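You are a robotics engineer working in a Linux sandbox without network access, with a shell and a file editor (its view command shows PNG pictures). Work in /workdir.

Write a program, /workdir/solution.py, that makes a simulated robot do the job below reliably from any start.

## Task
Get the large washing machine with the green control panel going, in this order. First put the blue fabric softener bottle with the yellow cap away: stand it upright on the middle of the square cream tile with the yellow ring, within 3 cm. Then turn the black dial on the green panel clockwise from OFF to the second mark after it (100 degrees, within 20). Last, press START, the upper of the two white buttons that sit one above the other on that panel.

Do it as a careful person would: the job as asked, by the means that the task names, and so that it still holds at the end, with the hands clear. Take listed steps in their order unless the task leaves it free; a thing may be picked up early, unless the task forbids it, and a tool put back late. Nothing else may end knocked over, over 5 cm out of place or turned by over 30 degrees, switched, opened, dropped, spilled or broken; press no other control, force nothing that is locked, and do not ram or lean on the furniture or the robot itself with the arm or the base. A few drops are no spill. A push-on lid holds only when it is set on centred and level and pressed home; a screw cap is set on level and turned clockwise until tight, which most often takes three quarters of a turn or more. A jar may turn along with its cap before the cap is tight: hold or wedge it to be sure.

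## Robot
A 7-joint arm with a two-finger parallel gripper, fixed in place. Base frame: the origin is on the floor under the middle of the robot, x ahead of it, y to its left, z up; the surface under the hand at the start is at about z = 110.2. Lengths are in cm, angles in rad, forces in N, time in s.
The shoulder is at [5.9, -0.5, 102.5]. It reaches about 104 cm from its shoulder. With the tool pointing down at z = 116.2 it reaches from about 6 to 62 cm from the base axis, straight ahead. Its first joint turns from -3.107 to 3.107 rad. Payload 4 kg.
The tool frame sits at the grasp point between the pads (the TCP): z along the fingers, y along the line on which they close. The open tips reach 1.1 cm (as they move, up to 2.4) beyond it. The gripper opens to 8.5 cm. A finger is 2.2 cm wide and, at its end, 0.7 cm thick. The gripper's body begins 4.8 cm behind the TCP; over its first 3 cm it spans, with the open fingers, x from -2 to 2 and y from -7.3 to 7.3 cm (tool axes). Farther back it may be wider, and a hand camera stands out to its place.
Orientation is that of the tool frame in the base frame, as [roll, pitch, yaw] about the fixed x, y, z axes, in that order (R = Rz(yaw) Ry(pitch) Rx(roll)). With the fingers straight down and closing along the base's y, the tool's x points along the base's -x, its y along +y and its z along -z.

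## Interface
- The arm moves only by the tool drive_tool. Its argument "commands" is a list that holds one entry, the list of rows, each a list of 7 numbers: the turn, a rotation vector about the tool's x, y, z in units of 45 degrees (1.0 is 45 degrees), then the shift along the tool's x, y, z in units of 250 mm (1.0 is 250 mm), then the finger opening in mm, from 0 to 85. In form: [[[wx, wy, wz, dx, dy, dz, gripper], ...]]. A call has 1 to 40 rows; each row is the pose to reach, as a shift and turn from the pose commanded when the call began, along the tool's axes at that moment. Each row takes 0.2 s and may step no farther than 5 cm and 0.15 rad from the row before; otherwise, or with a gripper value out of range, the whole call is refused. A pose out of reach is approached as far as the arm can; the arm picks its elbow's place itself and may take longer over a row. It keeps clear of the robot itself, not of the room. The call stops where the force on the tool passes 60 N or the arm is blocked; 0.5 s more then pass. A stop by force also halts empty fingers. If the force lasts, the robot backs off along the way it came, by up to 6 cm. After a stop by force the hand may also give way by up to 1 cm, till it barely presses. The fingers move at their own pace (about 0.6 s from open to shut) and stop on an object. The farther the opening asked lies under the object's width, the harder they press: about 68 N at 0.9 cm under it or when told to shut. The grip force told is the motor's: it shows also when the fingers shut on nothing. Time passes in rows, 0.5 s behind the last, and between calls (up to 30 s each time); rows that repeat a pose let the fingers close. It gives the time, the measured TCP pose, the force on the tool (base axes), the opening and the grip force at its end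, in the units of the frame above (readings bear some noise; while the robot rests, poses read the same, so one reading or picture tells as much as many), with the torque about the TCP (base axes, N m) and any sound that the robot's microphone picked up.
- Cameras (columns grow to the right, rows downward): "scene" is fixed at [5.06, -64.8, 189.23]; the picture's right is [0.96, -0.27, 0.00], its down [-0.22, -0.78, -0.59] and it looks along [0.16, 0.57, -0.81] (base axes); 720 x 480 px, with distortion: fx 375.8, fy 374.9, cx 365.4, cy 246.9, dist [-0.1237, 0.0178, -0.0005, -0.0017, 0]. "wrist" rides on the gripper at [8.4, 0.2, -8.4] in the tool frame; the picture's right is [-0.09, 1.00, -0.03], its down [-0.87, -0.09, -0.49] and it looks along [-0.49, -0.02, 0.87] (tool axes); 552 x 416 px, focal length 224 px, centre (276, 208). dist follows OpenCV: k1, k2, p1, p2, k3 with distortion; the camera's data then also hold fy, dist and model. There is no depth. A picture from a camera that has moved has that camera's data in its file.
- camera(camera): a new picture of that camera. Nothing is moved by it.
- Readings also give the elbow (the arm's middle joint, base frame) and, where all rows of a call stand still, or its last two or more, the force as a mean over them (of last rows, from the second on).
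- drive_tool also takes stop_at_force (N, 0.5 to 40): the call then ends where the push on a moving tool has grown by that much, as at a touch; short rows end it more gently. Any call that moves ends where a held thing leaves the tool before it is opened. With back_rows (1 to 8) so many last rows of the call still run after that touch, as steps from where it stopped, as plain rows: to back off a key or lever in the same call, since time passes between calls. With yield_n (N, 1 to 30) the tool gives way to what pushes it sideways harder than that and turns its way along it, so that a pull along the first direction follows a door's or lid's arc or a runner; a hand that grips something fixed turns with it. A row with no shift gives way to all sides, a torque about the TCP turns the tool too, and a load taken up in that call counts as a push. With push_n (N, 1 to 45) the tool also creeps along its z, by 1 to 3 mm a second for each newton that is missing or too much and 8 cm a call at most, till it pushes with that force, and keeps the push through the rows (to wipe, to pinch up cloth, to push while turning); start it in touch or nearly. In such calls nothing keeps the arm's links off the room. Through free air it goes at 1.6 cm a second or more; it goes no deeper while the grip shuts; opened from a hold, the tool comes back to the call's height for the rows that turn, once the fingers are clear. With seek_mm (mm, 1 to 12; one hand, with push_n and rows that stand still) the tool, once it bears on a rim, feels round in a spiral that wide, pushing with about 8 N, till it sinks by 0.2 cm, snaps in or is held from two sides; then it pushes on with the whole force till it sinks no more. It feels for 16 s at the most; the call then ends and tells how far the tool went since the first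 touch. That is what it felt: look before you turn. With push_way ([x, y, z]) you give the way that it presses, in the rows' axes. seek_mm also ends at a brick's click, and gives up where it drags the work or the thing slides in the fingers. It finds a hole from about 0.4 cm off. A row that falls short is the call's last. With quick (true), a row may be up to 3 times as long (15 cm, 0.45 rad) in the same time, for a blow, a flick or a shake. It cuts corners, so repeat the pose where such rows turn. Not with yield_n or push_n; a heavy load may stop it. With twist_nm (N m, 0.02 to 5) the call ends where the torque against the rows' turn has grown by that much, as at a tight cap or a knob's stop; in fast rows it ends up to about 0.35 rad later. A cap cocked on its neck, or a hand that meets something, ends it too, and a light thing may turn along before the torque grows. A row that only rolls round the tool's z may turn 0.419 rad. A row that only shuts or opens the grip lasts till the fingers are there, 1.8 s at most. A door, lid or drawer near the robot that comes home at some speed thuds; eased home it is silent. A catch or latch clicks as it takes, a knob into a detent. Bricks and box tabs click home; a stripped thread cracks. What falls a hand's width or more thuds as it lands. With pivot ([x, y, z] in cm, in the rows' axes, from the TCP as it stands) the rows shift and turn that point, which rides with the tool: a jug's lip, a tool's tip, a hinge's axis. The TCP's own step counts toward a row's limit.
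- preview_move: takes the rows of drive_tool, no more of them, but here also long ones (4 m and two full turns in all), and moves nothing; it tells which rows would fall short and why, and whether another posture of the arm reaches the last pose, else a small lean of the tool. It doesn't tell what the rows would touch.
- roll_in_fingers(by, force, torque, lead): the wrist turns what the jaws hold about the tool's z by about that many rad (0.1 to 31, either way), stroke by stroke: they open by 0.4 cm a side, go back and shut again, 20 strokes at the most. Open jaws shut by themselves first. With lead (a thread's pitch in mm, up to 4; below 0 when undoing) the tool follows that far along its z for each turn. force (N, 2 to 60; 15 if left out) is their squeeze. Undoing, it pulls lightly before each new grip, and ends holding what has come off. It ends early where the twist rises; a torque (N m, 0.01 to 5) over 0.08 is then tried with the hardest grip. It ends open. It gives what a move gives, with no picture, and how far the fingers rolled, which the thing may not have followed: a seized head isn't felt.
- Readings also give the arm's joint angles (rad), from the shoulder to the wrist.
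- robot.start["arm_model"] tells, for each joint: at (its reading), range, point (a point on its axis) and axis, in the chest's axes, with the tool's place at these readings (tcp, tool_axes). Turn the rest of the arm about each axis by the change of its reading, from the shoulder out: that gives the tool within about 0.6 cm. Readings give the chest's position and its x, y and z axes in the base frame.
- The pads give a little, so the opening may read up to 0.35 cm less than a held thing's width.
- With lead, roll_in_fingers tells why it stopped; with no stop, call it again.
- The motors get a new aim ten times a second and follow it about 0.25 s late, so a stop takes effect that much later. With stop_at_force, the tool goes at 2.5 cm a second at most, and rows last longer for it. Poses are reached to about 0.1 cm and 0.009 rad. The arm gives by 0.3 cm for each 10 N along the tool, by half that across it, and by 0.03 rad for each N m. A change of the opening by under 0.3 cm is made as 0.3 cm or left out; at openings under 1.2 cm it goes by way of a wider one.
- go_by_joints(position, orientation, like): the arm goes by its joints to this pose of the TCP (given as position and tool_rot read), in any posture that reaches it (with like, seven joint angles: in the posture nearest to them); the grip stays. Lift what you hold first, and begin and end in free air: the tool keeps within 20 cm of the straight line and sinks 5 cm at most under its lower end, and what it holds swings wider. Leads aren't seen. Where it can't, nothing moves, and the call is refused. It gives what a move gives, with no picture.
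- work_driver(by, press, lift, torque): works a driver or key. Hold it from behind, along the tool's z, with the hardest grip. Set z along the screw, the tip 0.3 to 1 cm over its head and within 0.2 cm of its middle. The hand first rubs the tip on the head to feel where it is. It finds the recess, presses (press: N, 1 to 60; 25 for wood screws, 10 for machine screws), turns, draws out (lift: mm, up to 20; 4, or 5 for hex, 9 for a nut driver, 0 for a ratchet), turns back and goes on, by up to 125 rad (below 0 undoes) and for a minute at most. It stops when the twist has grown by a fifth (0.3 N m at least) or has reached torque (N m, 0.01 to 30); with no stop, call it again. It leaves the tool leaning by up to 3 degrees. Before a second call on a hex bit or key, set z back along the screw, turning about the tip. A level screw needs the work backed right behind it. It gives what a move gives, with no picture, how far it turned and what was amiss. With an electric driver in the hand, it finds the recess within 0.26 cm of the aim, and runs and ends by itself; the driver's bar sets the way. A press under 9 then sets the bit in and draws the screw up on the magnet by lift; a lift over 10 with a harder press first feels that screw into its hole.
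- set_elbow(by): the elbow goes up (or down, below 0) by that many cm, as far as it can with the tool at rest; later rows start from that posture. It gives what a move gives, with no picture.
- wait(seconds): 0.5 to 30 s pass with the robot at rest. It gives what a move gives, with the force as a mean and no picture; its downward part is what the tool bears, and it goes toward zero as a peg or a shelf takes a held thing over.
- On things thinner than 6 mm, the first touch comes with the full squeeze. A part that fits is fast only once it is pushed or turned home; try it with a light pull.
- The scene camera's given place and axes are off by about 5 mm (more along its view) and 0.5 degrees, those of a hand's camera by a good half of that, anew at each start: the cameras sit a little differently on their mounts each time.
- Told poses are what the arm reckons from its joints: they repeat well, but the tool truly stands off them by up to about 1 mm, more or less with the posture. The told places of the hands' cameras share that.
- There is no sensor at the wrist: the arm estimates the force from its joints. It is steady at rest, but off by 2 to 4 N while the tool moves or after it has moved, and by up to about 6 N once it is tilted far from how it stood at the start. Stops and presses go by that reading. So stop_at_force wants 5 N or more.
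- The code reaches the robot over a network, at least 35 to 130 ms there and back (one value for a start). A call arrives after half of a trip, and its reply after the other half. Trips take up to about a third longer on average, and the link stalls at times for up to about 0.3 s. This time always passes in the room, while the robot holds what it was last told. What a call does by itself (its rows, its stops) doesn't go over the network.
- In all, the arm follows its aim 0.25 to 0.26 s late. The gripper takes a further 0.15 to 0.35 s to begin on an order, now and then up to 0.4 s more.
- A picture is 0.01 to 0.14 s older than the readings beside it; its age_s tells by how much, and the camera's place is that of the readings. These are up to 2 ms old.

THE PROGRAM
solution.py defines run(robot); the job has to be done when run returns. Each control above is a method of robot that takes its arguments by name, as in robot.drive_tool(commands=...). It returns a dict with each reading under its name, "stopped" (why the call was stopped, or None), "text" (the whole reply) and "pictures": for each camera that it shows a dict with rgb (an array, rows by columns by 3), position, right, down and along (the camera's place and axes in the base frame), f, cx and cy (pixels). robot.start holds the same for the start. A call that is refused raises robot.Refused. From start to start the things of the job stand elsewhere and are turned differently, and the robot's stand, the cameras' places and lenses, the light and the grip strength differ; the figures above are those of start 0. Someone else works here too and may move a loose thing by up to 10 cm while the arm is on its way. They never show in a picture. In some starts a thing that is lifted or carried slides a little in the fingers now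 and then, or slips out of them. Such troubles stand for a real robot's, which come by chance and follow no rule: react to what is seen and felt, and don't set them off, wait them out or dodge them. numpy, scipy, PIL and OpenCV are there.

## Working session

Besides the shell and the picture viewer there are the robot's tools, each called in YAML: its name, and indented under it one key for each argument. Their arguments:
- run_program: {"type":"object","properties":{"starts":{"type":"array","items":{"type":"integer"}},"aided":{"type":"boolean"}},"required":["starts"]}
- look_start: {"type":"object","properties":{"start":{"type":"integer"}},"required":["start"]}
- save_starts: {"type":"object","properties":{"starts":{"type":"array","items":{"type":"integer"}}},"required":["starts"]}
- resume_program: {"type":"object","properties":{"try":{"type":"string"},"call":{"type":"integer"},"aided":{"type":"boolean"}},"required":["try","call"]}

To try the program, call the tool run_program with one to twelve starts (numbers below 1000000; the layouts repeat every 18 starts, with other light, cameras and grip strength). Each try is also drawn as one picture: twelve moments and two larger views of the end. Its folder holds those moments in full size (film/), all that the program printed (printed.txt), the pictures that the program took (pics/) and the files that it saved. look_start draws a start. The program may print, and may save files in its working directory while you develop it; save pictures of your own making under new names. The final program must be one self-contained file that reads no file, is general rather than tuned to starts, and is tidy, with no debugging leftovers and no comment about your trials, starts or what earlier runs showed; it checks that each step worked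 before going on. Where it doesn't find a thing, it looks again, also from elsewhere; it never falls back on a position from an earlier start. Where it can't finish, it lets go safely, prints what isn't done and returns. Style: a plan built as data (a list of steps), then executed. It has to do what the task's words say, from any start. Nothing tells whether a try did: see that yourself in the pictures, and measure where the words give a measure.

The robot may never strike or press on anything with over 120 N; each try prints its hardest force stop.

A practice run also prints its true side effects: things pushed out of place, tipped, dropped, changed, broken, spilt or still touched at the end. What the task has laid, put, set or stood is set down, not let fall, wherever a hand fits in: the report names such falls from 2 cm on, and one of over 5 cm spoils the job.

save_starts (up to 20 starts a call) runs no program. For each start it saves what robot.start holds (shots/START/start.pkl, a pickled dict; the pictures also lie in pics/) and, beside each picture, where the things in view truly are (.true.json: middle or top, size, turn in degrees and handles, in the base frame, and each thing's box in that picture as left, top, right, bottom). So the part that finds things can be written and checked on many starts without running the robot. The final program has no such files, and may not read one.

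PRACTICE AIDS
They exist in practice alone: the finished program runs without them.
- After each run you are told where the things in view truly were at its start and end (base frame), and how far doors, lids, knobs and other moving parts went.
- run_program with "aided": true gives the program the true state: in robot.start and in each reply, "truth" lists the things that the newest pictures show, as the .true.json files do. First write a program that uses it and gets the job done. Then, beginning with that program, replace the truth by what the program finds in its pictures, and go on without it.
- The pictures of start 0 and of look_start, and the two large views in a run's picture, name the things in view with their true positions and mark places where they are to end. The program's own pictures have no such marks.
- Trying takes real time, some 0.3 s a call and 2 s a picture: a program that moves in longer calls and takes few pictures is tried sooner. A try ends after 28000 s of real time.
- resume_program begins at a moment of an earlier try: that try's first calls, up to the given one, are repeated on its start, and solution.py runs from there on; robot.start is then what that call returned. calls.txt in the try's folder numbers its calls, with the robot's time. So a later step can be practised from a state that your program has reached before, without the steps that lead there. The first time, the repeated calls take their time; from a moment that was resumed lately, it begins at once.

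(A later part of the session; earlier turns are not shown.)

View /workdir/runs/007_start2/film.png

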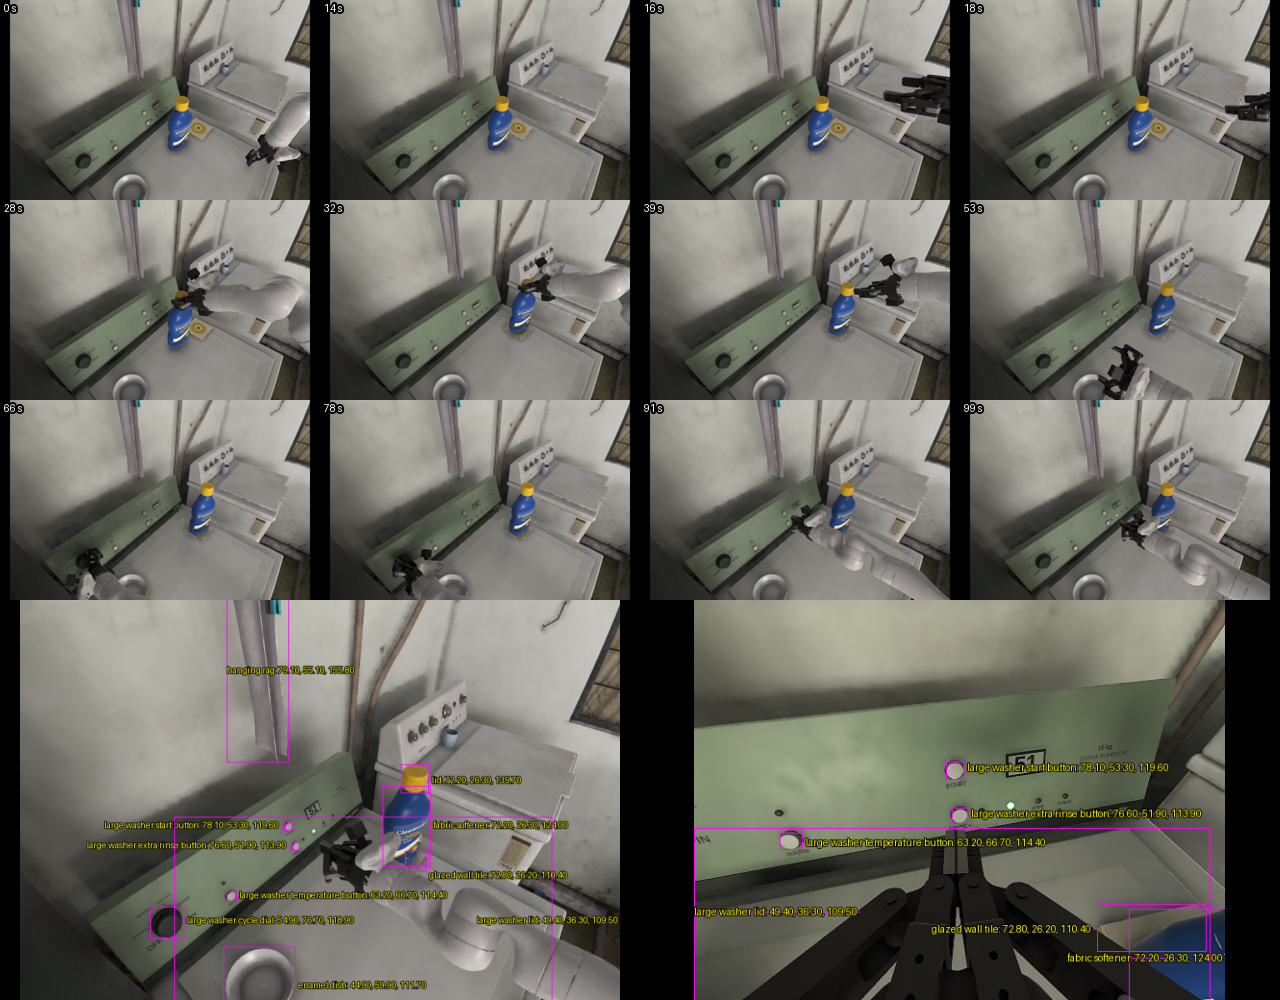

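run_program:
  starts: [108,109,111,112,113,116,118,119,120,121,122,123]

```text
start 108: the program ran to its end; ended at 108 s after 87 calls; force stops 0; side effects: none; picture: runs/008_start108/film.png
truly, at the start (base frame, cm): fabric softener middle [70.7, -16.8, 123.4], turned -110.0 degrees; glazed wall tile middle [46.8, -33.9, 110.7], turned 155.0 degrees; large washer cycle dial middle [96.3, 10.4, 119.2], turned to 0.0 degrees (shut 0.0, open 250.0); large washer start button middle [94.2, -22.5, 119.9], slid to -0.0 (shut 0.0, open 0.3); enamel dish middle [46.9, 4.0, 112.0], turned 167.0 degrees; large washer lid middle [62.5, -12.4, 109.8], turned to -0.0 degrees (shut 0.0, open 100.0); lid middle [70.7, -16.8, 135.1], turned -110.0 degrees
truly, at the end (base frame, cm): fabric softener middle [46.0, -34.0, 124.3], turned -138.0 degrees; glazed wall tile middle [46.7, -33.9, 110.7], turned 155.0 degrees; large washer cycle dial middle [96.3, 10.4, 119.2], turned to 101.1 degrees (shut 0.0, open 250.0); large washer start button middle [94.2, -22.5, 119.9], slid to -0.0 (shut 0.0, open 0.3); large washer extra rinse button middle [92.2, -22.3, 114.2], slid to -0.0 (shut 0.0, open 0.3); large washer lid middle [62.5, -12.4, 109.8], turned to -0.0 degrees (shut 0.0, open 100.0); large washer temperature button middle [94.3, -2.5, 114.7], slid to -0.0 (shut 0.0, open 0.3); hanging rag middle [96.2, -22.1, 156.1], its own corners [[100.4, -22.8, 141.5], [92.1, -19.4, 140.8], [90.8, -20.7, 141.9], [99.9, -23.3, 140.9]], 8% lying open; lid middle [46.0, -34.0, 136.0], turned -138.0 degrees; enamel dish middle [46.9, 4.0, 112.0], turned 167.0 degrees; clothespin jaw middle [88.8, -20.0, 169.5], turned to -0.0 degrees (shut 0.0, open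 14.0); plastic clothespin middle [89.1, -19.2, 169.5], turned -71.0 degrees; clothespin jaw middle [90.3, -20.5, 169.5], turned to -0.0 degrees (shut 0.0, open 14.0); plastic clothespin middle [90.6, -19.7, 169.4], turned -76.0 degrees
truly, parts that move: large washer cycle dial turns from 0 (shut) to 250 (open) degrees: 0 at the start, 0 to 101.5 on the way, 101.1 at the end; large washer start button slides from 0 (shut) to 3 (open) mm: -0 at the start, -0 to 1.9 on the way, -0 at the end; large washer lid turns from 0 (shut) to 100 (open) degrees: -0 at the start, -0 to -0 on the way, -0 at the end; clothespin jaw turns from 0 (shut) to 14 (open) degrees: -0 at the start, -0 to -0 on the way, -0 at the end; clothespin jaw turns from 0 (shut) to 14 (open) degrees: -0 at the start, -0 to -0 on the way, -0 at the end; large washer extra rinse button slides from 0 (shut) to 3 (open) mm: -0 at the start, -0 to -0 on the way, -0 at the end; large washer temperature button slides from 0 (shut) to 3 (open) mm: -0 at the start, -0 to -0 on the way, -0 at the end; clothespin jaw turns from 0 (shut) to 14 (open) degrees: -0 at the start, -0 to -0 on the way, -0 at the end
Done: the bottle is on the tile, the dial is set and the machine is running.

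start 109: the program ran to its end; ended at 102 s after 85 calls; force stops 0; side effects: none; picture: runs/008_start109/film.png
truly, at the start (base frame, cm): fabric softener middle [76.7, 5.7, 124.5], turned -92.0 degrees; glazed wall tile middle [70.6, -18.5, 111.8], turned -162.0 degrees; large washer cycle dial middle [92.5, 25.8, 120.3], turned to 0.0 degrees (shut 0.0, open 250.0); large washer start button middle [96.7, -7.0, 121.0], slid to -0.0 (shut 0.0, open 0.3); large washer lid middle [63.6, -2.9, 110.8], turned to -0.0 degrees (shut 0.0, open 100.0); enamel dish middle [63.5, 17.8, 113.1], turned 132.0 degrees; lid middle [76.7, 5.7, 136.2], turned -92.0 degrees
truly, at the end (base frame, cm): fabric softener middle [70.8, -18.2, 125.4], turned -112.0 degrees; glazed wall tile middle [70.4, -18.6, 111.8], turned -162.0 degrees; large washer cycle dial middle [92.5, 25.8, 120.3], turned to 99.0 degrees (shut 0.0, open 250.0); large washer start button middle [96.7, -7.0, 121.0], slid to -0.0 (shut 0.0, open 0.3); large washer extra rinse button middle [94.6, -7.2, 115.3], slid to -0.0 (shut 0.0, open 0.3); large washer temperature button middle [93.0, 12.8, 115.8], slid to -0.0 (shut 0.0, open 0.3); lid middle [70.8, -18.2, 137.1], turned -112.0 degrees; large washer lid middle [63.6, -2.9, 110.8], turned to -0.0 degrees (shut 0.0, open 100.0); enamel dish middle [63.5, 17.8, 113.1], turned 132.0 degrees; hanging rag middle [98.5, -6.2, 157.2], its own corners [[102.8, -6.1, 142.6], [93.9, -4.3, 141.9], [93.0, -5.8, 143.0], [102.4, -6.7, 142.0]], 8% lying open; clothespin jaw middle [90.9, -5.5, 170.7], turned to -0.0 degrees (shut 0.0, open 14.0); plastic clothespin middle [91.0, -4.7, 170.6], turned -57.0 degrees; clothespin jaw middle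 [92.5, -5.8, 170.6], turned to -0.0 degrees (shut 0.0, open 14.0)
truly, parts that move: large washer cycle dial turns from 0 (shut) to 250 (open) degrees: 0 at the start, 0 to 99.1 on the way, 99 at the end; large washer start button slides from 0 (shut) to 3 (open) mm: -0 at the start, -0 to 3 on the way, -0 at the end; large washer lid turns from 0 (shut) to 100 (open) degrees: -0 at the start, -0 to -0 on the way, -0 at the end; clothespin jaw turns from 0 (shut) to 14 (open) degrees: -0 at the start, -0 to -0 on the way, -0 at the end; clothespin jaw turns from 0 (shut) to 14 (open) degrees: -0 at the start, -0 to -0 on the way, -0 at the end; large washer extra rinse button slides from 0 (shut) to 3 (open) mm: -0 at the start, -0 to -0 on the way, -0 at the end; large washer temperature button slides from 0 (shut) to 3 (open) mm: -0 at the start, -0 to -0 on the way, -0 at the end; black cabinet right door turns from 0 (shut) to 80 (open) degrees: 11.3 at the start, 11.3 to 11.3 on the way, 11.3 at the end
Done: the bottle is on the tile, the dial is set and the machine is running.

start 111: the program ran to its end; ended at 114 s after 90 calls; force stops 0; side effects: none; picture: runs/008_start111/film.png
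truly, at the start (base frame, cm): fabric softener middle [59.1, -57.8, 122.9], turned -152.0 degrees; glazed wall tile middle [20.2, -60.3, 110.2], turned 143.0 degrees; large washer cycle dial middle [80.0, -51.9, 118.8], turned to 0.0 degrees (shut 0.0, open 250.0); large washer start button middle [57.1, -75.6, 119.4], slid to -0.0 (shut 0.0, open 0.3); black cabinet right door middle [81.0, -8.6, 110.4], turned to 0.0 degrees (shut 0.0, open 80.0)
truly, at the end (base frame, cm): fabric softener middle [20.9, -60.3, 123.8], turned 179.0 degrees; large washer cycle dial middle [80.0, -51.9, 118.8], turned to 100.3 degrees (shut 0.0, open 250.0); large washer start button middle [57.1, -75.6, 119.4], slid to -0.0 (shut 0.0, open 0.3); large washer extra rinse button middle [55.7, -74.2, 113.7], slid to -0.0 (shut 0.0, open 0.3); large washer lid middle [39.5, -47.3, 109.3], turned to -0.0 degrees (shut 0.0, open 100.0); large washer temperature button middle [70.2, -60.4, 114.2], slid to -0.0 (shut 0.0, open 0.3); lid middle [20.9, -60.3, 135.5], turned 179.0 degrees; enamel dish middle [54.0, -37.1, 111.6], turned 166.0 degrees; hanging rag middle [58.9, -76.6, 155.6], its own corners [[61.6, -79.8, 141.0], [57.4, -71.8, 140.4], [55.7, -72.0, 141.4], [60.9, -79.9, 140.4]], 8% lying open
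truly, parts that move: large washer cycle dial turns from 0 (shut) to 250 (open) degrees: 0 at the start, 0 to 100.7 on the way, 100.3 at the end; large washer start button slides from 0 (shut) to 3 (open) mm: -0 at the start, -0 to 3 on the way, -0 at the end; black cabinet right door turns from 0 (shut) to 80 (open) degrees: 0 at the start, 0 to 0 on the way, 0 at the end; clothespin jaw turns from 0 (shut) to 14 (open) degrees: -0 at the start, -0 to -0 on the way, -0 at the end; large washer lid turns from 0 (shut) to 100 (open) degrees: -0 at the start, -0 to -0 on the way, -0 at the end; large washer temperature button slides from 0 (shut) to 3 (open) mm: -0 at the start, -0 to -0 on the way, -0 at the end; large washer extra rinse button slides from 0 (shut) to 3 (open) mm: -0 at the start, -0 to -0 on the way, -0 at the end
Done: the bottle is on the tile, the dial is set and the machine is running.

start 112: the program ran to its end; ended at 110 s after 90 calls; force stops 0; side effects: none; picture: runs/008_start112/film.png
truly, at the start (base frame, cm): fabric softener middle [57.5, 53.6, 124.2], turned -35.0 degrees; glazed wall tile middle [56.9, 14.3, 111.5], turned -121.0 degrees; large washer cycle dial middle [53.9, 78.0, 120.0], turned to 0.0 degrees (shut 0.0, open 250.0); large washer start button middle [76.8, 54.1, 120.7], slid to -0.0 (shut 0.0, open 0.3)
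truly, at the end (base frame, cm): fabric softener middle [56.7, 14.3, 125.1], turned -64.0 degrees; glazed wall tile middle [56.9, 14.3, 111.5], turned -121.0 degrees; large washer cycle dial middle [53.9, 78.0, 120.0], turned to 99.4 degrees (shut 0.0, open 250.0); large washer start button middle [76.8, 54.1, 120.7], slid to -0.0 (shut 0.0, open 0.3); large washer extra rinse button middle [75.2, 52.8, 115.0], slid to -0.0 (shut 0.0, open 0.3); large washer lid middle [47.8, 37.7, 110.6], turned to -0.0 degrees (shut 0.0, open 100.0); large washer temperature button middle [62.0, 67.8, 115.5], slid to -0.0 (shut 0.0, open 0.3); lid middle [56.7, 14.3, 136.8], turned -64.0 degrees; enamel dish middle [34.2, 49.8, 112.8], turned -121.0 degrees; hanging rag middle [77.8, 55.9, 156.9], its own corners [[81.1, 58.5, 142.3], [73.0, 54.6, 141.7], [73.1, 52.9, 142.7], [81.1, 57.8, 141.7]], 8% lying open
truly, parts that move: large washer cycle dial turns from 0 (shut) to 250 (open) degrees: 0 at the start, 0 to 99.4 on the way, 99.4 at the end; large washer start button slides from 0 (shut) to 3 (open) mm: -0 at the start, -0 to 3 on the way, -0 at the end; large washer lid turns from 0 (shut) to 100 (open) degrees: -0 at the start, -0 to -0 on the way, -0 at the end; large washer temperature button slides from 0 (shut) to 3 (open) mm: -0 at the start, -0 to -0 on the way, -0 at the end; large washer extra rinse button slides from 0 (shut) to 3 (open) mm: -0 at the start, -0 to -0 on the way, -0 at the end; black cabinet right door turns from 0 (shut) to 80 (open) degrees: 9.1 at the start, 9.1 to 9.1 on the way, 9.1 at the end
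Done: the bottle is on the tile, the dial is set and the machine is running.

start 113: the program ran to its end; ended at 96 s after 86 calls; force stops 0; side effects: none; picture: runs/008_start113/film.png
truly, at the start (base frame, cm): fabric softener middle [65.8, 0.3, 124.3], turned -111.0 degrees; glazed wall tile middle [71.3, -27.7, 111.6], turned -175.0 degrees; large washer cycle dial middle [93.2, 20.2, 120.2], turned to 0.0 degrees (shut 0.0, open 250.0); large washer start button middle [93.4, -12.8, 120.8], slid to -0.0 (shut 0.0, open 0.3); large washer lid middle [61.0, -4.9, 110.7], turned to -0.0 degrees (shut 0.0, open 100.0); lid middle [65.8, 0.3, 136.0], turned -111.0 degrees; enamel dish middle [78.0, 13.1, 113.0], turned 143.0 degrees
truly, at the end (base frame, cm): fabric softener middle [71.4, -27.6, 125.2], turned -134.0 degrees; glazed wall tile middle [71.3, -27.7, 111.6], turned -175.0 degrees; large washer cycle dial middle [93.2, 20.2, 120.2], turned to 99.2 degrees (shut 0.0, open 250.0); large washer start button middle [93.4, -12.8, 120.8], slid to -0.0 (shut 0.0, open 0.3); large washer extra rinse button middle [91.3, -12.8, 115.1], slid to -0.0 (shut 0.0, open 0.3); large washer temperature button middle [92.1, 7.2, 115.6], slid to -0.0 (shut 0.0, open 0.3); lid middle [71.4, -27.6, 136.9], turned -134.0 degrees; large washer lid middle [61.0, -4.9, 110.7], turned to -0.0 degrees (shut 0.0, open 100.0); enamel dish middle [78.0, 13.1, 113.0], turned 143.0 degrees; hanging rag middle [95.3, -12.2, 157.0], its own corners [[99.5, -12.6, 142.4], [91.0, -9.9, 141.8], [89.8, -11.2, 142.8], [99.1, -13.2, 141.8]], 8% lying open
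truly, parts that move: large washer cycle dial turns from 0 (shut) to 250 (open) degrees: 0 at the start, 0 to 99.2 on the way, 99.2 at the end; large washer start button slides from 0 (shut) to 3 (open) mm: -0 at the start, -0 to 3 on the way, -0 at the end; large washer lid turns from 0 (shut) to 100 (open) degrees: -0 at the start, -0 to -0 on the way, -0 at the end; clothespin jaw turns from 0 (shut) to 14 (open) degrees: -0 at the start, -0 to -0 on the way, -0 at the end; clothespin jaw turns from 0 (shut) to 14 (open) degrees: -0 at the start, -0 to -0 on the way, -0 at the end; large washer temperature button slides from 0 (shut) to 3 (open) mm: -0 at the start, -0 to -0 on the way, -0 at the end; large washer extra rinse button slides from 0 (shut) to 3 (open) mm: -0 at the start, -0 to -0 on the way, -0 at the end; black cabinet right door turns from 0 (shut) to 80 (open) degrees: 0 at the start, 0 to 0 on the way, 0 at the end
Done: the bottle is on the tile, the dial is set and the machine is running.

start 116: the program ran to its end; ended at 110 s after 94 calls; force stops 0; side effects: none; picture: runs/008_start116/film.png
truly, at the start (base frame, cm): fabric softener middle [69.6, -8.6, 123.3], turned -89.0 degrees; glazed wall tile middle [50.1, -30.9, 110.6], turned -163.0 degrees; large washer cycle dial middle [95.5, 17.3, 119.2], turned to 0.0 degrees (shut 0.0, open 250.0); large washer start button middle [96.2, -15.7, 119.8], slid to -0.0 (shut 0.0, open 0.3); enamel dish middle [53.5, 14.2, 112.0], turned -146.0 degrees; large washer lid middle [63.7, -8.1, 109.7], turned to -0.0 degrees (shut 0.0, open 100.0); lid middle [69.6, -8.6, 135.0], turned -89.0 degrees
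truly, at the end (base frame, cm): fabric softener middle [50.1, -31.2, 124.2], turned -115.0 degrees; glazed wall tile middle [50.1, -30.9, 110.6], turned -163.0 degrees; large washer cycle dial middle [95.5, 17.3, 119.2], turned to 98.6 degrees (shut 0.0, open 250.0); large washer start button middle [96.2, -15.7, 119.8], slid to -0.0 (shut 0.0, open 0.3); large washer extra rinse button middle [94.1, -15.6, 114.2], slid to -0.0 (shut 0.0, open 0.3); large washer lid middle [63.7, -8.1, 109.7], turned to -0.0 degrees (shut 0.0, open 100.0); large washer temperature button middle [94.6, 4.4, 114.7], slid to -0.0 (shut 0.0, open 0.3); hanging rag middle [98.1, -15.0, 156.1], its own corners [[102.3, -15.4, 141.4], [93.7, -12.7, 140.8], [92.6, -14.1, 141.8], [101.9, -16.0, 140.8]], 8% lying open; lid middle [50.1, -31.2, 135.9], turned -115.0 degrees
truly, parts that move: large washer cycle dial turns from 0 (shut) to 250 (open) degrees: 0 at the start, 0 to 98.6 on the way, 98.6 at the end; large washer start button slides from 0 (shut) to 3 (open) mm: -0 at the start, -0 to 3 on the way, -0 at the end; large washer lid turns from 0 (shut) to 100 (open) degrees: -0 at the start, -0 to -0 on the way, -0 at the end; clothespin jaw turns from 0 (shut) to 14 (open) degrees: 6.9 at the start, 6.9 to 6.9 on the way, 6.9 at the end; clothespin jaw turns from 0 (shut) to 14 (open) degrees: 6.9 at the start, 6.9 to 6.9 on the way, 6.9 at the end; large washer extra rinse button slides from 0 (shut) to 3 (open) mm: -0 at the start, -0 to -0 on the way, -0 at the end; large washer temperature button slides from 0 (shut) to 3 (open) mm: -0 at the start, -0 to -0 on the way, -0 at the end; clothespin jaw turns from 0 (shut) to 14 (open) degrees: 6.9 at the start, 6.9 to 6.9 on the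 way, 6.9 at the end
turn the dial to the second mark: the fingers did not meet the panel
Done: the bottle is on the tile, the dial is set and the machine is running.

start 118: the program ran to its end; ended at 114 s after 90 calls; force stops 0; side effects: none; picture: runs/008_start118/film.png
truly, at the start (base frame, cm): fabric softener middle [82.6, 4.4, 124.0], turned -86.0 degrees; glazed wall tile middle [62.2, -27.2, 111.3], turned 178.0 degrees; large washer cycle dial middle [93.8, 24.7, 119.9], turned to 0.0 degrees (shut 0.0, open 250.0); large washer start button middle [97.0, -8.2, 120.5], slid to -0.0 (shut 0.0, open 0.3); large washer lid middle [64.0, -3.2, 110.4], turned to -0.0 degrees (shut 0.0, open 100.0); enamel dish middle [62.4, 18.1, 112.7], turned -130.0 degrees
truly, at the end (base frame, cm): fabric softener middle [62.5, -26.8, 124.9], turned -115.0 degrees; glazed wall tile middle [62.4, -26.9, 111.3], turned 178.0 degrees; large washer cycle dial middle [93.8, 24.7, 119.9], turned to 101.6 degrees (shut 0.0, open 250.0); large washer start button middle [97.0, -8.2, 120.5], slid to -0.0 (shut 0.0, open 0.3); large washer extra rinse button middle [94.9, -8.3, 114.9], slid to -0.0 (shut 0.0, open 0.3); large washer temperature button middle [93.9, 11.7, 115.4], slid to -0.0 (shut 0.0, open 0.3); large washer lid middle [64.0, -3.2, 110.4], turned to -0.0 degrees (shut 0.0, open 100.0); lid middle [62.5, -26.8, 136.6], turned -115.0 degrees; hanging rag middle [98.9, -7.4, 156.7], its own corners [[103.1, -7.4, 142.1], [94.3, -5.4, 141.5], [93.3, -6.9, 142.5], [102.7, -8.0, 141.5]], 8% lying open; clothespin jaw middle [91.3, -6.6, 170.4], turned to -0.0 degrees (shut 0.0, open 14.0); plastic clothespin middle [91.4,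 -5.8, 170.3], turned 6.0 degrees; clothespin jaw middle [92.8, -6.8, 170.3], turned to -0.0 degrees (shut 0.0, open 14.0)
truly, parts that move: large washer cycle dial turns from 0 (shut) to 250 (open) degrees: 0 at the start, 0 to 101.7 on the way, 101.6 at the end; large washer start button slides from 0 (shut) to 3 (open) mm: -0 at the start, -0 to 3 on the way, -0 at the end; large washer lid turns from 0 (shut) to 100 (open) degrees: -0 at the start, -0 to -0 on the way, -0 at the end; clothespin jaw turns from 0 (shut) to 14 (open) degrees: -0 at the start, -0 to -0 on the way, -0 at the end; clothespin jaw turns from 0 (shut) to 14 (open) degrees: -0 at the start, -0 to -0 on the way, -0 at the end; large washer extra rinse button slides from 0 (shut) to 3 (open) mm: -0 at the start, -0 to -0 on the way, -0 at the end; large washer temperature button slides from 0 (shut) to 3 (open) mm: -0 at the start, -0 to -0 on the way, -0 at the end; black cabinet right door turns from 0 (shut) to 80 (open) degrees: 5.8 at the start, 5.8 to 5.8 on the way, 5.8 at the end
Done: the bottle is on the tile, the dial is set and the machine is running.

start 119: the program ran to its end; ended at 141 s after 115 calls; force stops 0; side effects: none; picture: runs/008_start119/film.png
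truly, at the start (base frame, cm): fabric softener middle [64.9, 1.0, 123.1], turned -103.0 degrees; glazed wall tile middle [69.4, -21.3, 110.4], turned -170.0 degrees; large washer cycle dial middle [94.6, 23.1, 118.9], turned to 0.0 degrees (shut 0.0, open 250.0); large washer start button middle [96.5, -9.8, 119.6], slid to -0.0 (shut 0.0, open 0.3); large washer lid middle [63.8, -3.6, 109.5], turned to -0.0 degrees (shut 0.0, open 100.0); lid middle [64.9, 1.0, 134.8], turned -103.0 degrees; enamel dish middle [66.8, 21.4, 111.7], turned 168.0 degrees
truly, at the end (base frame, cm): fabric softener middle [69.7, -21.0, 124.0], turned -121.0 degrees; glazed wall tile middle [69.4, -21.3, 110.4], turned -170.0 degrees; large washer cycle dial middle [94.6, 23.1, 118.9], turned to 99.6 degrees (shut 0.0, open 250.0); large washer start button middle [96.5, -9.8, 119.6], slid to -0.0 (shut 0.0, open 0.3); large washer extra rinse button middle [94.5, -9.9, 113.9], slid to -0.0 (shut 0.0, open 0.3); lid middle [69.7, -21.0, 135.7], turned -120.0 degrees; large washer temperature button middle [94.2, 10.1, 114.4], slid to -0.0 (shut 0.0, open 0.3); large washer lid middle [63.8, -3.6, 109.5], turned to -0.0 degrees (shut 0.0, open 100.0); enamel dish middle [66.8, 21.4, 111.7], turned 168.0 degrees; hanging rag middle [98.4, -9.1, 155.8], its own corners [[102.6, -9.3, 141.2], [94.0, -7.0, 140.6], [92.9, -8.4, 141.6], [102.2, -9.9, 140.6]], 8% lying open; clothespin jaw middle [90.8, -8.0, 169.2], turned to -0.0 degrees (shut 0.0, open 14.0); plastic clothespin middle [91.0, -7.2, 169.2], turned -68.0 degrees; clothespin jaw middle [92.4, -8.3, 169.2], turned to -0.0 degrees (shut 0.0, open 14.0)
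truly, parts that move: large washer cycle dial turns from 0 (shut) to 250 (open) degrees: 0 at the start, 0 to 99.7 on the way, 99.6 at the end; large washer start button slides from 0 (shut) to 3 (open) mm: -0 at the start, -0 to -0 on the way, -0 at the end; large washer lid turns from 0 (shut) to 100 (open) degrees: -0 at the start, -0 to -0 on the way, -0 at the end; clothespin jaw turns from 0 (shut) to 14 (open) degrees: -0 at the start, -0 to -0 on the way, -0 at the end; large washer temperature button slides from 0 (shut) to 3 (open) mm: -0 at the start, -0 to -0 on the way, -0 at the end; large washer extra rinse button slides from 0 (shut) to 3 (open) mm: -0 at the start, -0 to -0 on the way, -0 at the end; clothespin jaw turns from 0 (shut) to 14 (open) degrees: -0 at the start, -0 to -0 on the way, -0 at the end; clothespin jaw turns from 0 (shut) to 14 (open) degrees: -0 at the start, -0 to -0 on the way, -0 at the end
turn the dial to the second mark: the fingers did not meet the panel
Done: the bottle is on the tile, the dial is set and the machine is running.

start 120: the program ran to its end; ended at 109 s after 87 calls; force stops 0; side effects: none; picture: runs/008_start120/film.png
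truly, at the start (base frame, cm): fabric softener middle [59.2, 52.6, 122.7], turned -30.0 degrees; glazed wall tile middle [71.8, 27.8, 110.0], turned -144.0 degrees; large washer cycle dial middle [54.9, 78.0, 118.6], turned to 0.0 degrees (shut 0.0, open 250.0); large washer start button middle [77.8, 54.2, 119.2], slid to -0.0 (shut 0.0, open 0.3)
truly, at the end (base frame, cm): fabric softener middle [72.0, 27.8, 123.6], turned -53.0 degrees; glazed wall tile middle [71.8, 27.8, 110.0], turned -144.0 degrees; large washer cycle dial middle [54.9, 78.0, 118.6], turned to 99.0 degrees (shut 0.0, open 250.0); large washer start button middle [77.8, 54.2, 119.2], slid to -0.0 (shut 0.0, open 0.3); large washer extra rinse button middle [76.2, 52.8, 113.6], slid to -0.0 (shut 0.0, open 0.3); lid middle [72.0, 27.8, 135.3], turned -53.0 degrees; large washer lid middle [48.8, 37.6, 109.1], turned to -0.0 degrees (shut 0.0, open 100.0); large washer temperature button middle [63.0, 67.8, 114.0], slid to -0.0 (shut 0.0, open 0.3); enamel dish middle [39.5, 58.4, 111.4], turned -113.0 degrees; hanging rag middle [78.8, 56.0, 155.4], its own corners [[82.1, 58.6, 140.8], [74.0, 54.7, 140.2], [74.1, 52.9, 141.2], [82.1, 57.9, 140.2]], 8% lying open
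truly, parts that move: large washer cycle dial turns from 0 (shut) to 250 (open) degrees: 0 at the start, 0 to 99 on the way, 99 at the end; large washer start button slides from 0 (shut) to 3 (open) mm: -0 at the start, -0 to 1.7 on the way, -0 at the end; large washer lid turns from 0 (shut) to 100 (open) degrees: -0 at the start, -0 to -0 on the way, -0 at the end; large washer temperature button slides from 0 (shut) to 3 (open) mm: -0 at the start, -0 to -0 on the way, -0 at the end; large washer extra rinse button slides from 0 (shut) to 3 (open) mm: -0 at the start, -0 to -0 on the way, -0 at the end; black cabinet right door turns from 0 (shut) to 80 (open) degrees: 0 at the start, 0 to 0 on the way, 0 at the end
Done: the bottle is on the tile, the dial is set and the machine is running.

start 121: the program ran to its end; ended at 113 s after 95 calls; force stops 0; side effects: wall tile broken; picture: runs/008_start121/film.png
truly, at the start (base frame, cm): fabric softener middle [47.6, 33.4, 124.1], turned -23.0 degrees; glazed wall tile middle [52.9, 15.7, 111.4], turned -132.0 degrees; large washer cycle dial middle [46.0, 81.9, 120.0], turned to 0.0 degrees (shut 0.0, open 250.0); large washer start button middle [71.8, 61.3, 120.6], slid to -0.0 (shut 0.0, open 0.3)
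truly, at the end (base frame, cm): fabric softener middle [53.0, 15.8, 124.1], turned -45.0 degrees; large washer cycle dial middle [46.0, 81.9, 120.0], turned to 98.9 degrees (shut 0.0, open 250.0); large washer start button middle [71.8, 61.3, 120.6], slid to -0.0 (shut 0.0, open 0.3); large washer extra rinse button middle [70.5, 59.8, 115.0], slid to -0.0 (shut 0.0, open 0.3); large washer lid middle [45.3, 41.1, 110.5], turned to -0.0 degrees (shut 0.0, open 100.0); large washer temperature button middle [55.4, 72.9, 115.5], slid to -0.0 (shut 0.0, open 0.3); hanging rag middle [72.6, 63.2, 156.9], its own corners [[75.5, 66.2, 142.2], [68.0, 61.3, 141.6], [68.3, 59.6, 142.6], [75.7, 65.5, 141.6]], 8% lying open; lid middle [53.0, 15.8, 135.8], turned -45.0 degrees
truly, parts that move: large washer cycle dial turns from 0 (shut) to 250 (open) degrees: 0 at the start, 0 to 98.9 on the way, 98.9 at the end; large washer start button slides from 0 (shut) to 3 (open) mm: -0 at the start, -0 to 2.3 on the way, -0 at the end; large washer lid turns from 0 (shut) to 100 (open) degrees: -0 at the start, -0 to -0 on the way, -0 at the end; large washer extra rinse button slides from 0 (shut) to 3 (open) mm: -0 at the start, -0 to -0 on the way, -0 at the end; large washer temperature button slides from 0 (shut) to 3 (open) mm: -0 at the start, -0 to -0 on the way, -0 at the end; clothespin jaw turns from 0 (shut) to 14 (open) degrees: -0 at the start, -0 to -0 on the way, -0 at the end
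Done: the bottle is on the tile, the dial is set and the machine is running.

start 122: the program ran to its end; ended at 102 s after 84 calls; force stops 0; side effects: none; picture: runs/008_start122/film.png
truly, at the start (base frame, cm): fabric softener middle [76.9, -4.4, 123.0], turned -90.0 degrees; glazed wall tile middle [71.9, -26.9, 110.3], turned -159.0 degrees; large washer cycle dial middle [93.9, 23.1, 118.8], turned to 0.0 degrees (shut 0.0, open 250.0); large washer start button middle [96.2, -9.8, 119.5], slid to -0.0 (shut 0.0, open 0.3); large washer lid middle [63.4, -3.9, 109.3], turned to -0.0 degrees (shut 0.0, open 100.0); enamel dish middle [69.0, 14.9, 111.6], turned 132.0 degrees
truly, at the end (base frame, cm): fabric softener middle [71.7, -26.8, 123.9], turned -109.0 degrees; glazed wall tile middle [71.9, -26.9, 110.3], turned -159.0 degrees; large washer cycle dial middle [93.9, 23.1, 118.8], turned to 101.8 degrees (shut 0.0, open 250.0); large washer start button middle [96.2, -9.8, 119.5], slid to -0.0 (shut 0.0, open 0.3); large washer extra rinse button middle [94.1, -9.9, 113.8], slid to -0.0 (shut 0.0, open 0.3); large washer lid middle [63.4, -3.9, 109.3], turned to -0.0 degrees (shut 0.0, open 100.0); lid middle [71.7, -26.8, 135.6], turned -109.0 degrees; large washer temperature button middle [93.6, 10.1, 114.3], slid to -0.0 (shut 0.0, open 0.3); enamel dish middle [69.0, 14.9, 111.6], turned 132.0 degrees; hanging rag middle [98.1, -9.1, 155.7], its own corners [[102.3, -9.3, 141.1], [93.6, -7.0, 140.4], [92.5, -8.5, 141.5], [101.9, -9.9, 140.5]], 8% lying open
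truly, parts that move: large washer cycle dial turns from 0 (shut) to 250 (open) degrees: 0 at the start, 0 to 102 on the way, 101.8 at the end; large washer start button slides from 0 (shut) to 3 (open) mm: -0 at the start, -0 to 1.5 on the way, -0 at the end; large washer lid turns from 0 (shut) to 100 (open) degrees: -0 at the start, -0 to -0 on the way, -0 at the end; clothespin jaw turns from 0 (shut) to 14 (open) degrees: 6.9 at the start, 6.9 to 6.9 on the way, 6.9 at the end; clothespin jaw turns from 0 (shut) to 14 (open) degrees: 7.8 at the start, 7.8 to 7.8 on the way, 7.8 at the end; large washer extra rinse button slides from 0 (shut) to 3 (open) mm: -0 at the start, -0 to -0 on the way, -0 at the end; large washer temperature button slides from 0 (shut) to 3 (open) mm: -0 at the start, -0 to -0 on the way, -0 at the end; black cabinet right door turns from 0 (shut) to 80 (open) degrees: 0 at the start, 0 to 0 on the way, 0 at the end
Done: the bottle is on the tile, the dial is set and the machine is running.

start 123: the program ran to its end; ended at 99 s after 85 calls; force stops 0; side effects: none; picture: runs/008_start123/film.png
truly, at the start (base frame, cm): fabric softener middle [79.3, -24.3, 122.6], turned -79.0 degrees; glazed wall tile middle [57.3, -33.2, 109.9], turned 157.0 degrees; large washer cycle dial middle [94.5, 13.6, 118.5], turned to 0.0 degrees (shut 0.0, open 250.0); large washer lid middle [61.3, -10.1, 109.0], turned to -0.0 degrees (shut 0.0, open 100.0); enamel dish middle [66.2, 4.1, 111.3], turned -143.0 degrees
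truly, at the end (base frame, cm): fabric softener middle [57.2, -32.9, 123.5], turned -92.0 degrees; glazed wall tile middle [57.3, -33.1, 109.9], turned 157.0 degrees; large washer cycle dial middle [94.5, 13.6, 118.5], turned to 99.2 degrees (shut 0.0, open 250.0); large washer start button middle [93.4, -19.4, 119.1], slid to -0.0 (shut 0.0, open 0.3); large washer extra rinse button middle [91.3, -19.3, 113.5], slid to -0.0 (shut 0.0, open 0.3); large washer lid middle [61.3, -10.1, 109.0], turned to -0.0 degrees (shut 0.0, open 100.0); large washer temperature button middle [92.9, 0.7, 113.9], slid to -0.0 (shut 0.0, open 0.3); enamel dish middle [66.2, 4.1, 111.3], turned -143.0 degrees; lid middle [57.2, -32.9, 135.2], turned -92.0 degrees; hanging rag middle [95.3, -18.9, 155.3], its own corners [[99.5, -19.5, 140.7], [91.1, -16.3, 140.1], [89.9, -17.7, 141.1], [99.0, -20.0, 140.1]], 8% lying open
truly, parts that move: large washer cycle dial turns from 0 (shut) to 250 (open) degrees: 0 at the start, 0 to 99.2 on the way, 99.2 at the end; large washer lid turns from 0 (shut) to 100 (open) degrees: -0 at the start, -0 to -0 on the way, -0 at the end; clothespin jaw turns from 0 (shut) to 14 (open) degrees: -0 at the start, -0 to -0 on the way, -0 at the end; clothespin jaw turns from 0 (shut) to 14 (open) degrees: -0 at the start, -0 to -0 on the way, -0 at the end; large washer start button slides from 0 (shut) to 3 (open) mm: -0 at the start, -0 to 1.7 on the way, -0 at the end; large washer temperature button slides from 0 (shut) to 3 (open) mm: -0 at the start, -0 to -0 on the way, -0 at the end; large washer extra rinse button slides from 0 (shut) to 3 (open) mm: -0 at the start, -0 to -0 on the way, -0 at the end; black cabinet right door turns from 0 (shut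) to 80 (open) degrees: 0 at the start, 0 to 0 on the way, 0 at the end
Done: the bottle is on the tile, the dial is set and the machine is running.
```

```bash
cd /workdir && sed -n '/locate_tile -> /,/put_bottle_on_tile -> /p' runs/008_start121/log.txt | cut -c1-250
```

```text
     locate_tile -> None cap [ 47.76  33.45 135.71] tile [ 53.06  15.83 111.49] deck 110.699 [ 0.75 -1.25  0.  ]
     carrying_pitch -> 0.593
13 drive head_for<move<grasp_bottle<put_bottle_on t 18.1 [40.85, 27.76, 141.68] F [1.0, -2.0, 0.6] w 8.52 0.0 q [ 0.79 -0.21  0.08  1.27  0.05  1.1  -0.04]   
14 cam wrist look<grasp_bottle<put_bottle_on_tile
     find_cap -> T[ 47.76  33.45 135.71] s1.000 n1
     see_cap -> [ 47.75  33.49 135.76]
15 drive head_for<move<grasp_bottle<put_bottle_on t 21.3 [47.75, 33.49, 135.13] F [1.0, -0.4, 0.2] w 8.52 0.0 q [ 0.78 -0.06  0.09  1.38  0.02  0.85 -0.01]   
16 cam wrist look<grasp_bottle<put_bottle_on_tile
     find_cap -> T[ 47.25  32.99 135.76] s1.000 n1
     see_cap -> [ 47.6   33.4  135.74]
17 drive grip<grasp_bottle<put_bottle_on_tile t 23.8 [47.67, 33.46, 135.17] F [1.2, -1.4, -0.6] w 4.91 59.4 q [ 0.78 -0.06  0.09  1.38  0.02  0.85 -0.02]   
18 cam wrist look<carry_bottle<put_bottle_on_tile
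     find_cap -> T[ 47.67  33.46 135.17] s1.000 n1
     see_cap -> [ 47.63  33.41 135.65]
     cap_in_hand -> [-0.04 -0.05  0.48]
19 drive shift<carry_bottle<put_bottle_on_tile t 25.6 [47.67, 33.54, 137.68] F [0.6, -1.7, -11.4] w 4.91 59.8 q [ 0.78 -0.04  0.09  1.28  0.02  0.94 -0.01]   
20 cam wrist look<carry_bottle<put_bottle_on_tile
     find_cap -> T[ 47.67  33.54 137.68] s1.000 n1
     see_cap -> [ 47.64  33.53 138.14]
     cap_in_hand -> [-0.03 -0.01  0.46]
21 cam scene look<carry_bottle<put_bottle_on_tile
     find_ring -> ([ 53.81  14.58 111.49], 0.978)
     find_ring -> ([ 68.06  34.33 111.49], 0.000)
22 drive head_for<carry_bottle<put_bottle_on_tile t 27.8 [49.53, 27.55, 137.74] F [0.5, -0.4, -11.0] w 4.91 59.7 q [ 0.72 -0.09  0.13  1.31  0.03  0.94 -0.01]   
23 cam wrist look<carry_bottle<put_bottle_on_tile
     find_cap -> T[ 49.53  27.55 137.74] s1.000 n1
     see_cap -> [ 49.51  27.55 138.25]
     cap_in_hand -> [-0.02  0.    0.51]
24 cam scene look<carry_bottle<put_bottle_on_tile
     find_ring -> ([ 53.81  14.58 111.49], 0.977)
     find_ring -> ([ 62.81  28.08 111.49], 0.000)
25 drive head_for<carry_bottle<put_bottle_on_tile t 30.5 [51.19, 21.68, 138.61] F [-0.1, 0.3, 3.3] w 4.88 61.4 q [ 0.66 -0.13  0.18  1.33  0.05  0.95 -0.03] crash  
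26 cam wrist look<carry_bottle<put_bottle_on_tile
     find_cap -> T[ 50.69  21.18 138.61] s1.000 n1
     see_cap -> [ 50.94  21.63 136.53]
     cap_in_hand -> [-0.25 -0.05 -2.08]
27 drive shift<set_down<put_bottle_on_tile t 32.4 [51.22, 21.7, 138.61] F [0.7, -0.5, -4.5] w 4.88 61.2 q [ 0.65 -0.13  0.17  1.33  0.05  0.95 -0.03]  stopped in row 6: the force on the tool changed by as much as was aske 
28 drive grip<let_go<put_bottle_on_tile t 33.8 [51.22, 21.7, 138.63] F [0.5, -1.1, -0.4] w 8.52 0.1 q [ 0.65 -0.12  0.18  1.32  0.04  0.96 -0.03]   
29 drive shift<let_go<put_bottle_on_tile t 36.2 [43.15, 17.81, 145.19] F [0.0, -2.7, -1.3] w 8.52 0.0 q [ 0.64 -0.24  0.12  1.16  0.08  1.23 -0.06]   
30 cam wrist look<put_bottle_on_tile
     find_cap -> T[ 50.72  21.2  136.5 ] s1.000 n1
     see_cap -> [ 51.13  21.83 136.05]
31 cam scene look<put_bottle_on_tile
     find_ring -> ([ 66.31  11.08 111.49], 0.000)
     find_ring -> ([ 38.56  -2.42 111.49], 0.000)
     carrying_pitch -> 0.593
32 drive head_for<move<grasp_bottle<put_bottle_on t 37.4 [42.98, 17.88, 142.03] F [0.1, -1.9, -0.9] w 8.52 0.0 q [ 0.63 -0.28  0.09  1.3   0.1   1.14 -0.07]   
33 cam wrist look<grasp_bottle<put_bottle_on_tile
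     find_cap -> T[ 51.13  22.33 136.05] s1.000 n1
     see_cap -> [ 51.19  21.83 135.89]
34 drive head_for<move<grasp_bottle<put_bottle_on t 39.8 [51.33, 21.78, 135.17] F [-0.5, -1.5, -0.5] w 8.52 0.0 q [ 0.62 -0.14  0.14  1.44  0.05  0.87 -0.03]   
35 cam wrist look<grasp_bottle<put_bottle_on_tile
     find_cap -> T[ 50.69  21.83 135.89] s1.000 n1
     see_cap -> [ 51.08  21.79 135.78]
36 drive grip<grasp_bottle<put_bottle_on_tile t 42.0 [51.21, 21.8, 135.24] F [-0.1, -1.6, 0.0] w 4.91 61.4 q [ 0.62 -0.14  0.14  1.44  0.06  0.87 -0.05]   
37 cam wrist look<carry_bottle<put_bottle_on_tile
     find_cap -> T[ 50.71  21.8  135.24] s1.000 n1
     see_cap -> [ 51.14  21.75 135.65]
     cap_in_hand -> [-0.07 -0.05  0.41]
38 drive shift<carry_bottle<put_bottle_on_tile t 43.9 [51.24, 21.82, 137.81] F [0.9, -1.1, -11.0] w 4.91 61.6 q [ 0.62 -0.12  0.14  1.33  0.05  0.96 -0.04]   
39 cam wrist look<carry_bottle<put_bottle_on_tile
     find_cap -> T[ 50.74  21.82 137.81] s1.000 n1
     see_cap -> [ 51.16  21.8  138.21]
     cap_in_hand -> [-0.08 -0.02  0.4 ]
40 cam scene look<carry_bottle<put_bottle_on_tile
     find_ring -> ([ 67.06  12.08 111.49], 0.000)
     find_ring -> ([ 70.56  23.83 111.49], 0.000)
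41 drive head_for<carry_bottle<put_bottle_on_tile t 46.0 [53.11, 15.87, 137.9] F [-0.7, -1.0, -10.0] w 4.91 60.8 q [ 0.56 -0.14  0.2   1.35  0.06  0.95 -0.03]   
42 cam wrist look<carry_bottle<put_bottle_on_tile
     find_cap -> T[ 53.11  15.87 137.9 ] s1.000 n1
     see_cap -> [ 53.07  15.84 138.23]
     cap_in_hand -> [-0.04 -0.03  0.33]
43 cam scene look<carry_bottle<put_bottle_on_tile
     find_ring -> ([ 65.81   5.33 111.49], 0.000)
     find_ring -> ([ 72.06  20.58 111.49], 0.000)
44 drive shift<set_down<put_bottle_on_tile t 50.4 [53.04, 15.82, 135.28] F [0.8, -0.8, -7.3] w 4.91 61.3 q [ 0.56 -0.16  0.18  1.45  0.06  0.87 -0.04]  stopped in row 17: the force on the tool changed by as much as was ask 
45 drive grip<let_go<put_bottle_on_tile t 51.6 [53.06, 15.82, 135.32] F [-0.1, -1.9, -0.7] w 8.52 0.1 q [ 0.55 -0.16  0.18  1.46  0.06  0.86 -0.04]   
46 drive shift<let_go<put_bottle_on_tile t 54.0 [44.6, 12.91, 141.78] F [-0.2, -2.1, -0.5] w 8.52 0.0 q [ 0.54 -0.3   0.12  1.32  0.11  1.13 -0.07]   
47 cam wrist look<put_bottle_on_tile
     find_cap -> T[ 53.04  15.82 136.5 ] s1.000 n1
     see_cap -> [ 52.98  15.86 136.12]
48 cam scene look<put_bottle_on_tile
     find_ring -> ([ 65.56   5.58 111.49], 0.000)
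     find_ring -> ([ 65.06  21.08 111.49], 0.000)
     put_bottle_on_tile -> None cap [ 52.98  15.86 136.12] tile [ 53.06  15.83 111.49] deck 110.699 [ 0.75 -1.25  0.  ]
```

View /workdir/runs/008_start121/film.png

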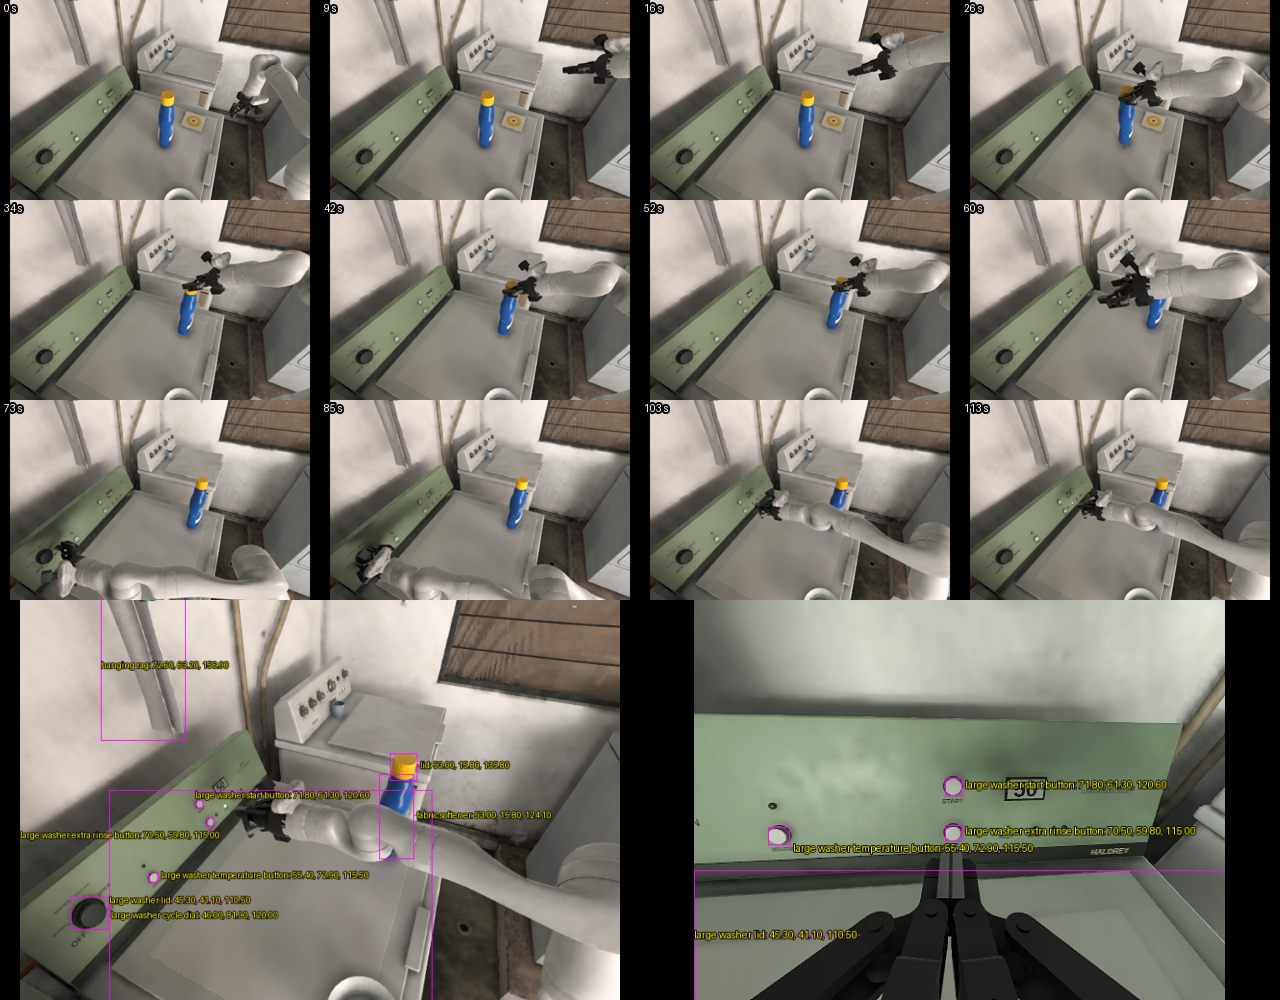

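```bash
cd /workdir && sed -n 18,32p runs/008_start121/calls.txt | cut -c1-600; ls runs/008_start121/pics | grep png | tr '\n' ' '; ls runs/008_start121/film; grep -h "cap_in_hand" runs/008_start*/log.txt | awk '{print $NF}' | tr '\n' ' '; for d in runs/008_start*; do echo $d $(grep -c "grip<grasp_bottle" $d/log.txt) $(grep -oE "crash|thud" $d/log.txt); done
```

```text
18 23.9 s camera
19 25.6 s drive_tool
20 25.7 s camera
21 25.9 s camera
22 27.8 s drive_tool
23 27.9 s camera
24 28.1 s camera
25 30.5 s drive_tool
26 30.6 s camera
27 32.4 s drive_tool
28 33.8 s drive_tool
29 36.2 s drive_tool
30 36.3 s camera
31 36.5 s camera
32 37.4 s drive_tool
000_scene.png 000_wrist.png 006_scene.png 008_wrist.png 009_scene.png 010_scene.png 012_wrist.png 013_scene.png 015_wrist.png 018_wrist.png 020_wrist.png 022_wrist.png 023_scene.png 025_wrist.png 026_scene.png 028_wrist.png 033_wrist.png 034_scene.png 036_wrist.png 038_wrist.png 041_wrist.png 043_wrist.png 044_scene.png 046_wrist.png 047_scene.png 052_wrist.png 053_scene.png 055_wrist.png 059_wrist.png 061_wrist.png 063_wrist.png 066_wrist.png 068_wrist.png 071_wrist.png 093_wrist.png 098_wrist.png 100_wrist.png 107_wrist.png 109_wrist.png 00_0s.png
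01_9s.png
02_16s.png
03_26s.png
04_34s.png
05_42s.png
06_52s.png
07_60s.png
08_73s.png
09_85s.png
10_103s.png
11_113s.png
0.45] 0.42] 0.41] 0.46] 0.46] 0.43] 0.56] 0.52] 0.56] 0.57] 0.55] 0.52] 0.05] 0.06] -0.01] ] -0.11] -0.04] -0.15] ] 0.17] 0.19] 0.21] 0.19] 0.17] 0.23] 0.42] 0.41] 0.43] 0.41] 0.42] 0.44] 0.32] 0.32] 0.29] 0.26] 0.31] 0.31] 0.16] 0.18] 0.15] 0.11] 0.08] 0.14] 0.11] 0.37] -2.07] 0.19] ] 0.27] 0.19] 0.19] 0.22] 0.28] 0.26] 0.24] 0.22] 0.22] 0.48] 0.46] 0.51] -2.08] 0.41] ] 0.33] 0.31] 0.28] 0.32] ] 0.26] ] 0.03] ] 0.25] 0.18] 0.17] runs/008_start108 1
runs/008_start109 1
runs/008_start111 1
runs/008_start112 1
runs/008_start113 1
runs/008_start116 1
runs/008_start118 1
runs/008_start119 2
runs/008_start120 1
runs/008_start121 2 crash
runs/008_start122 1
runs/008_start123 1
```

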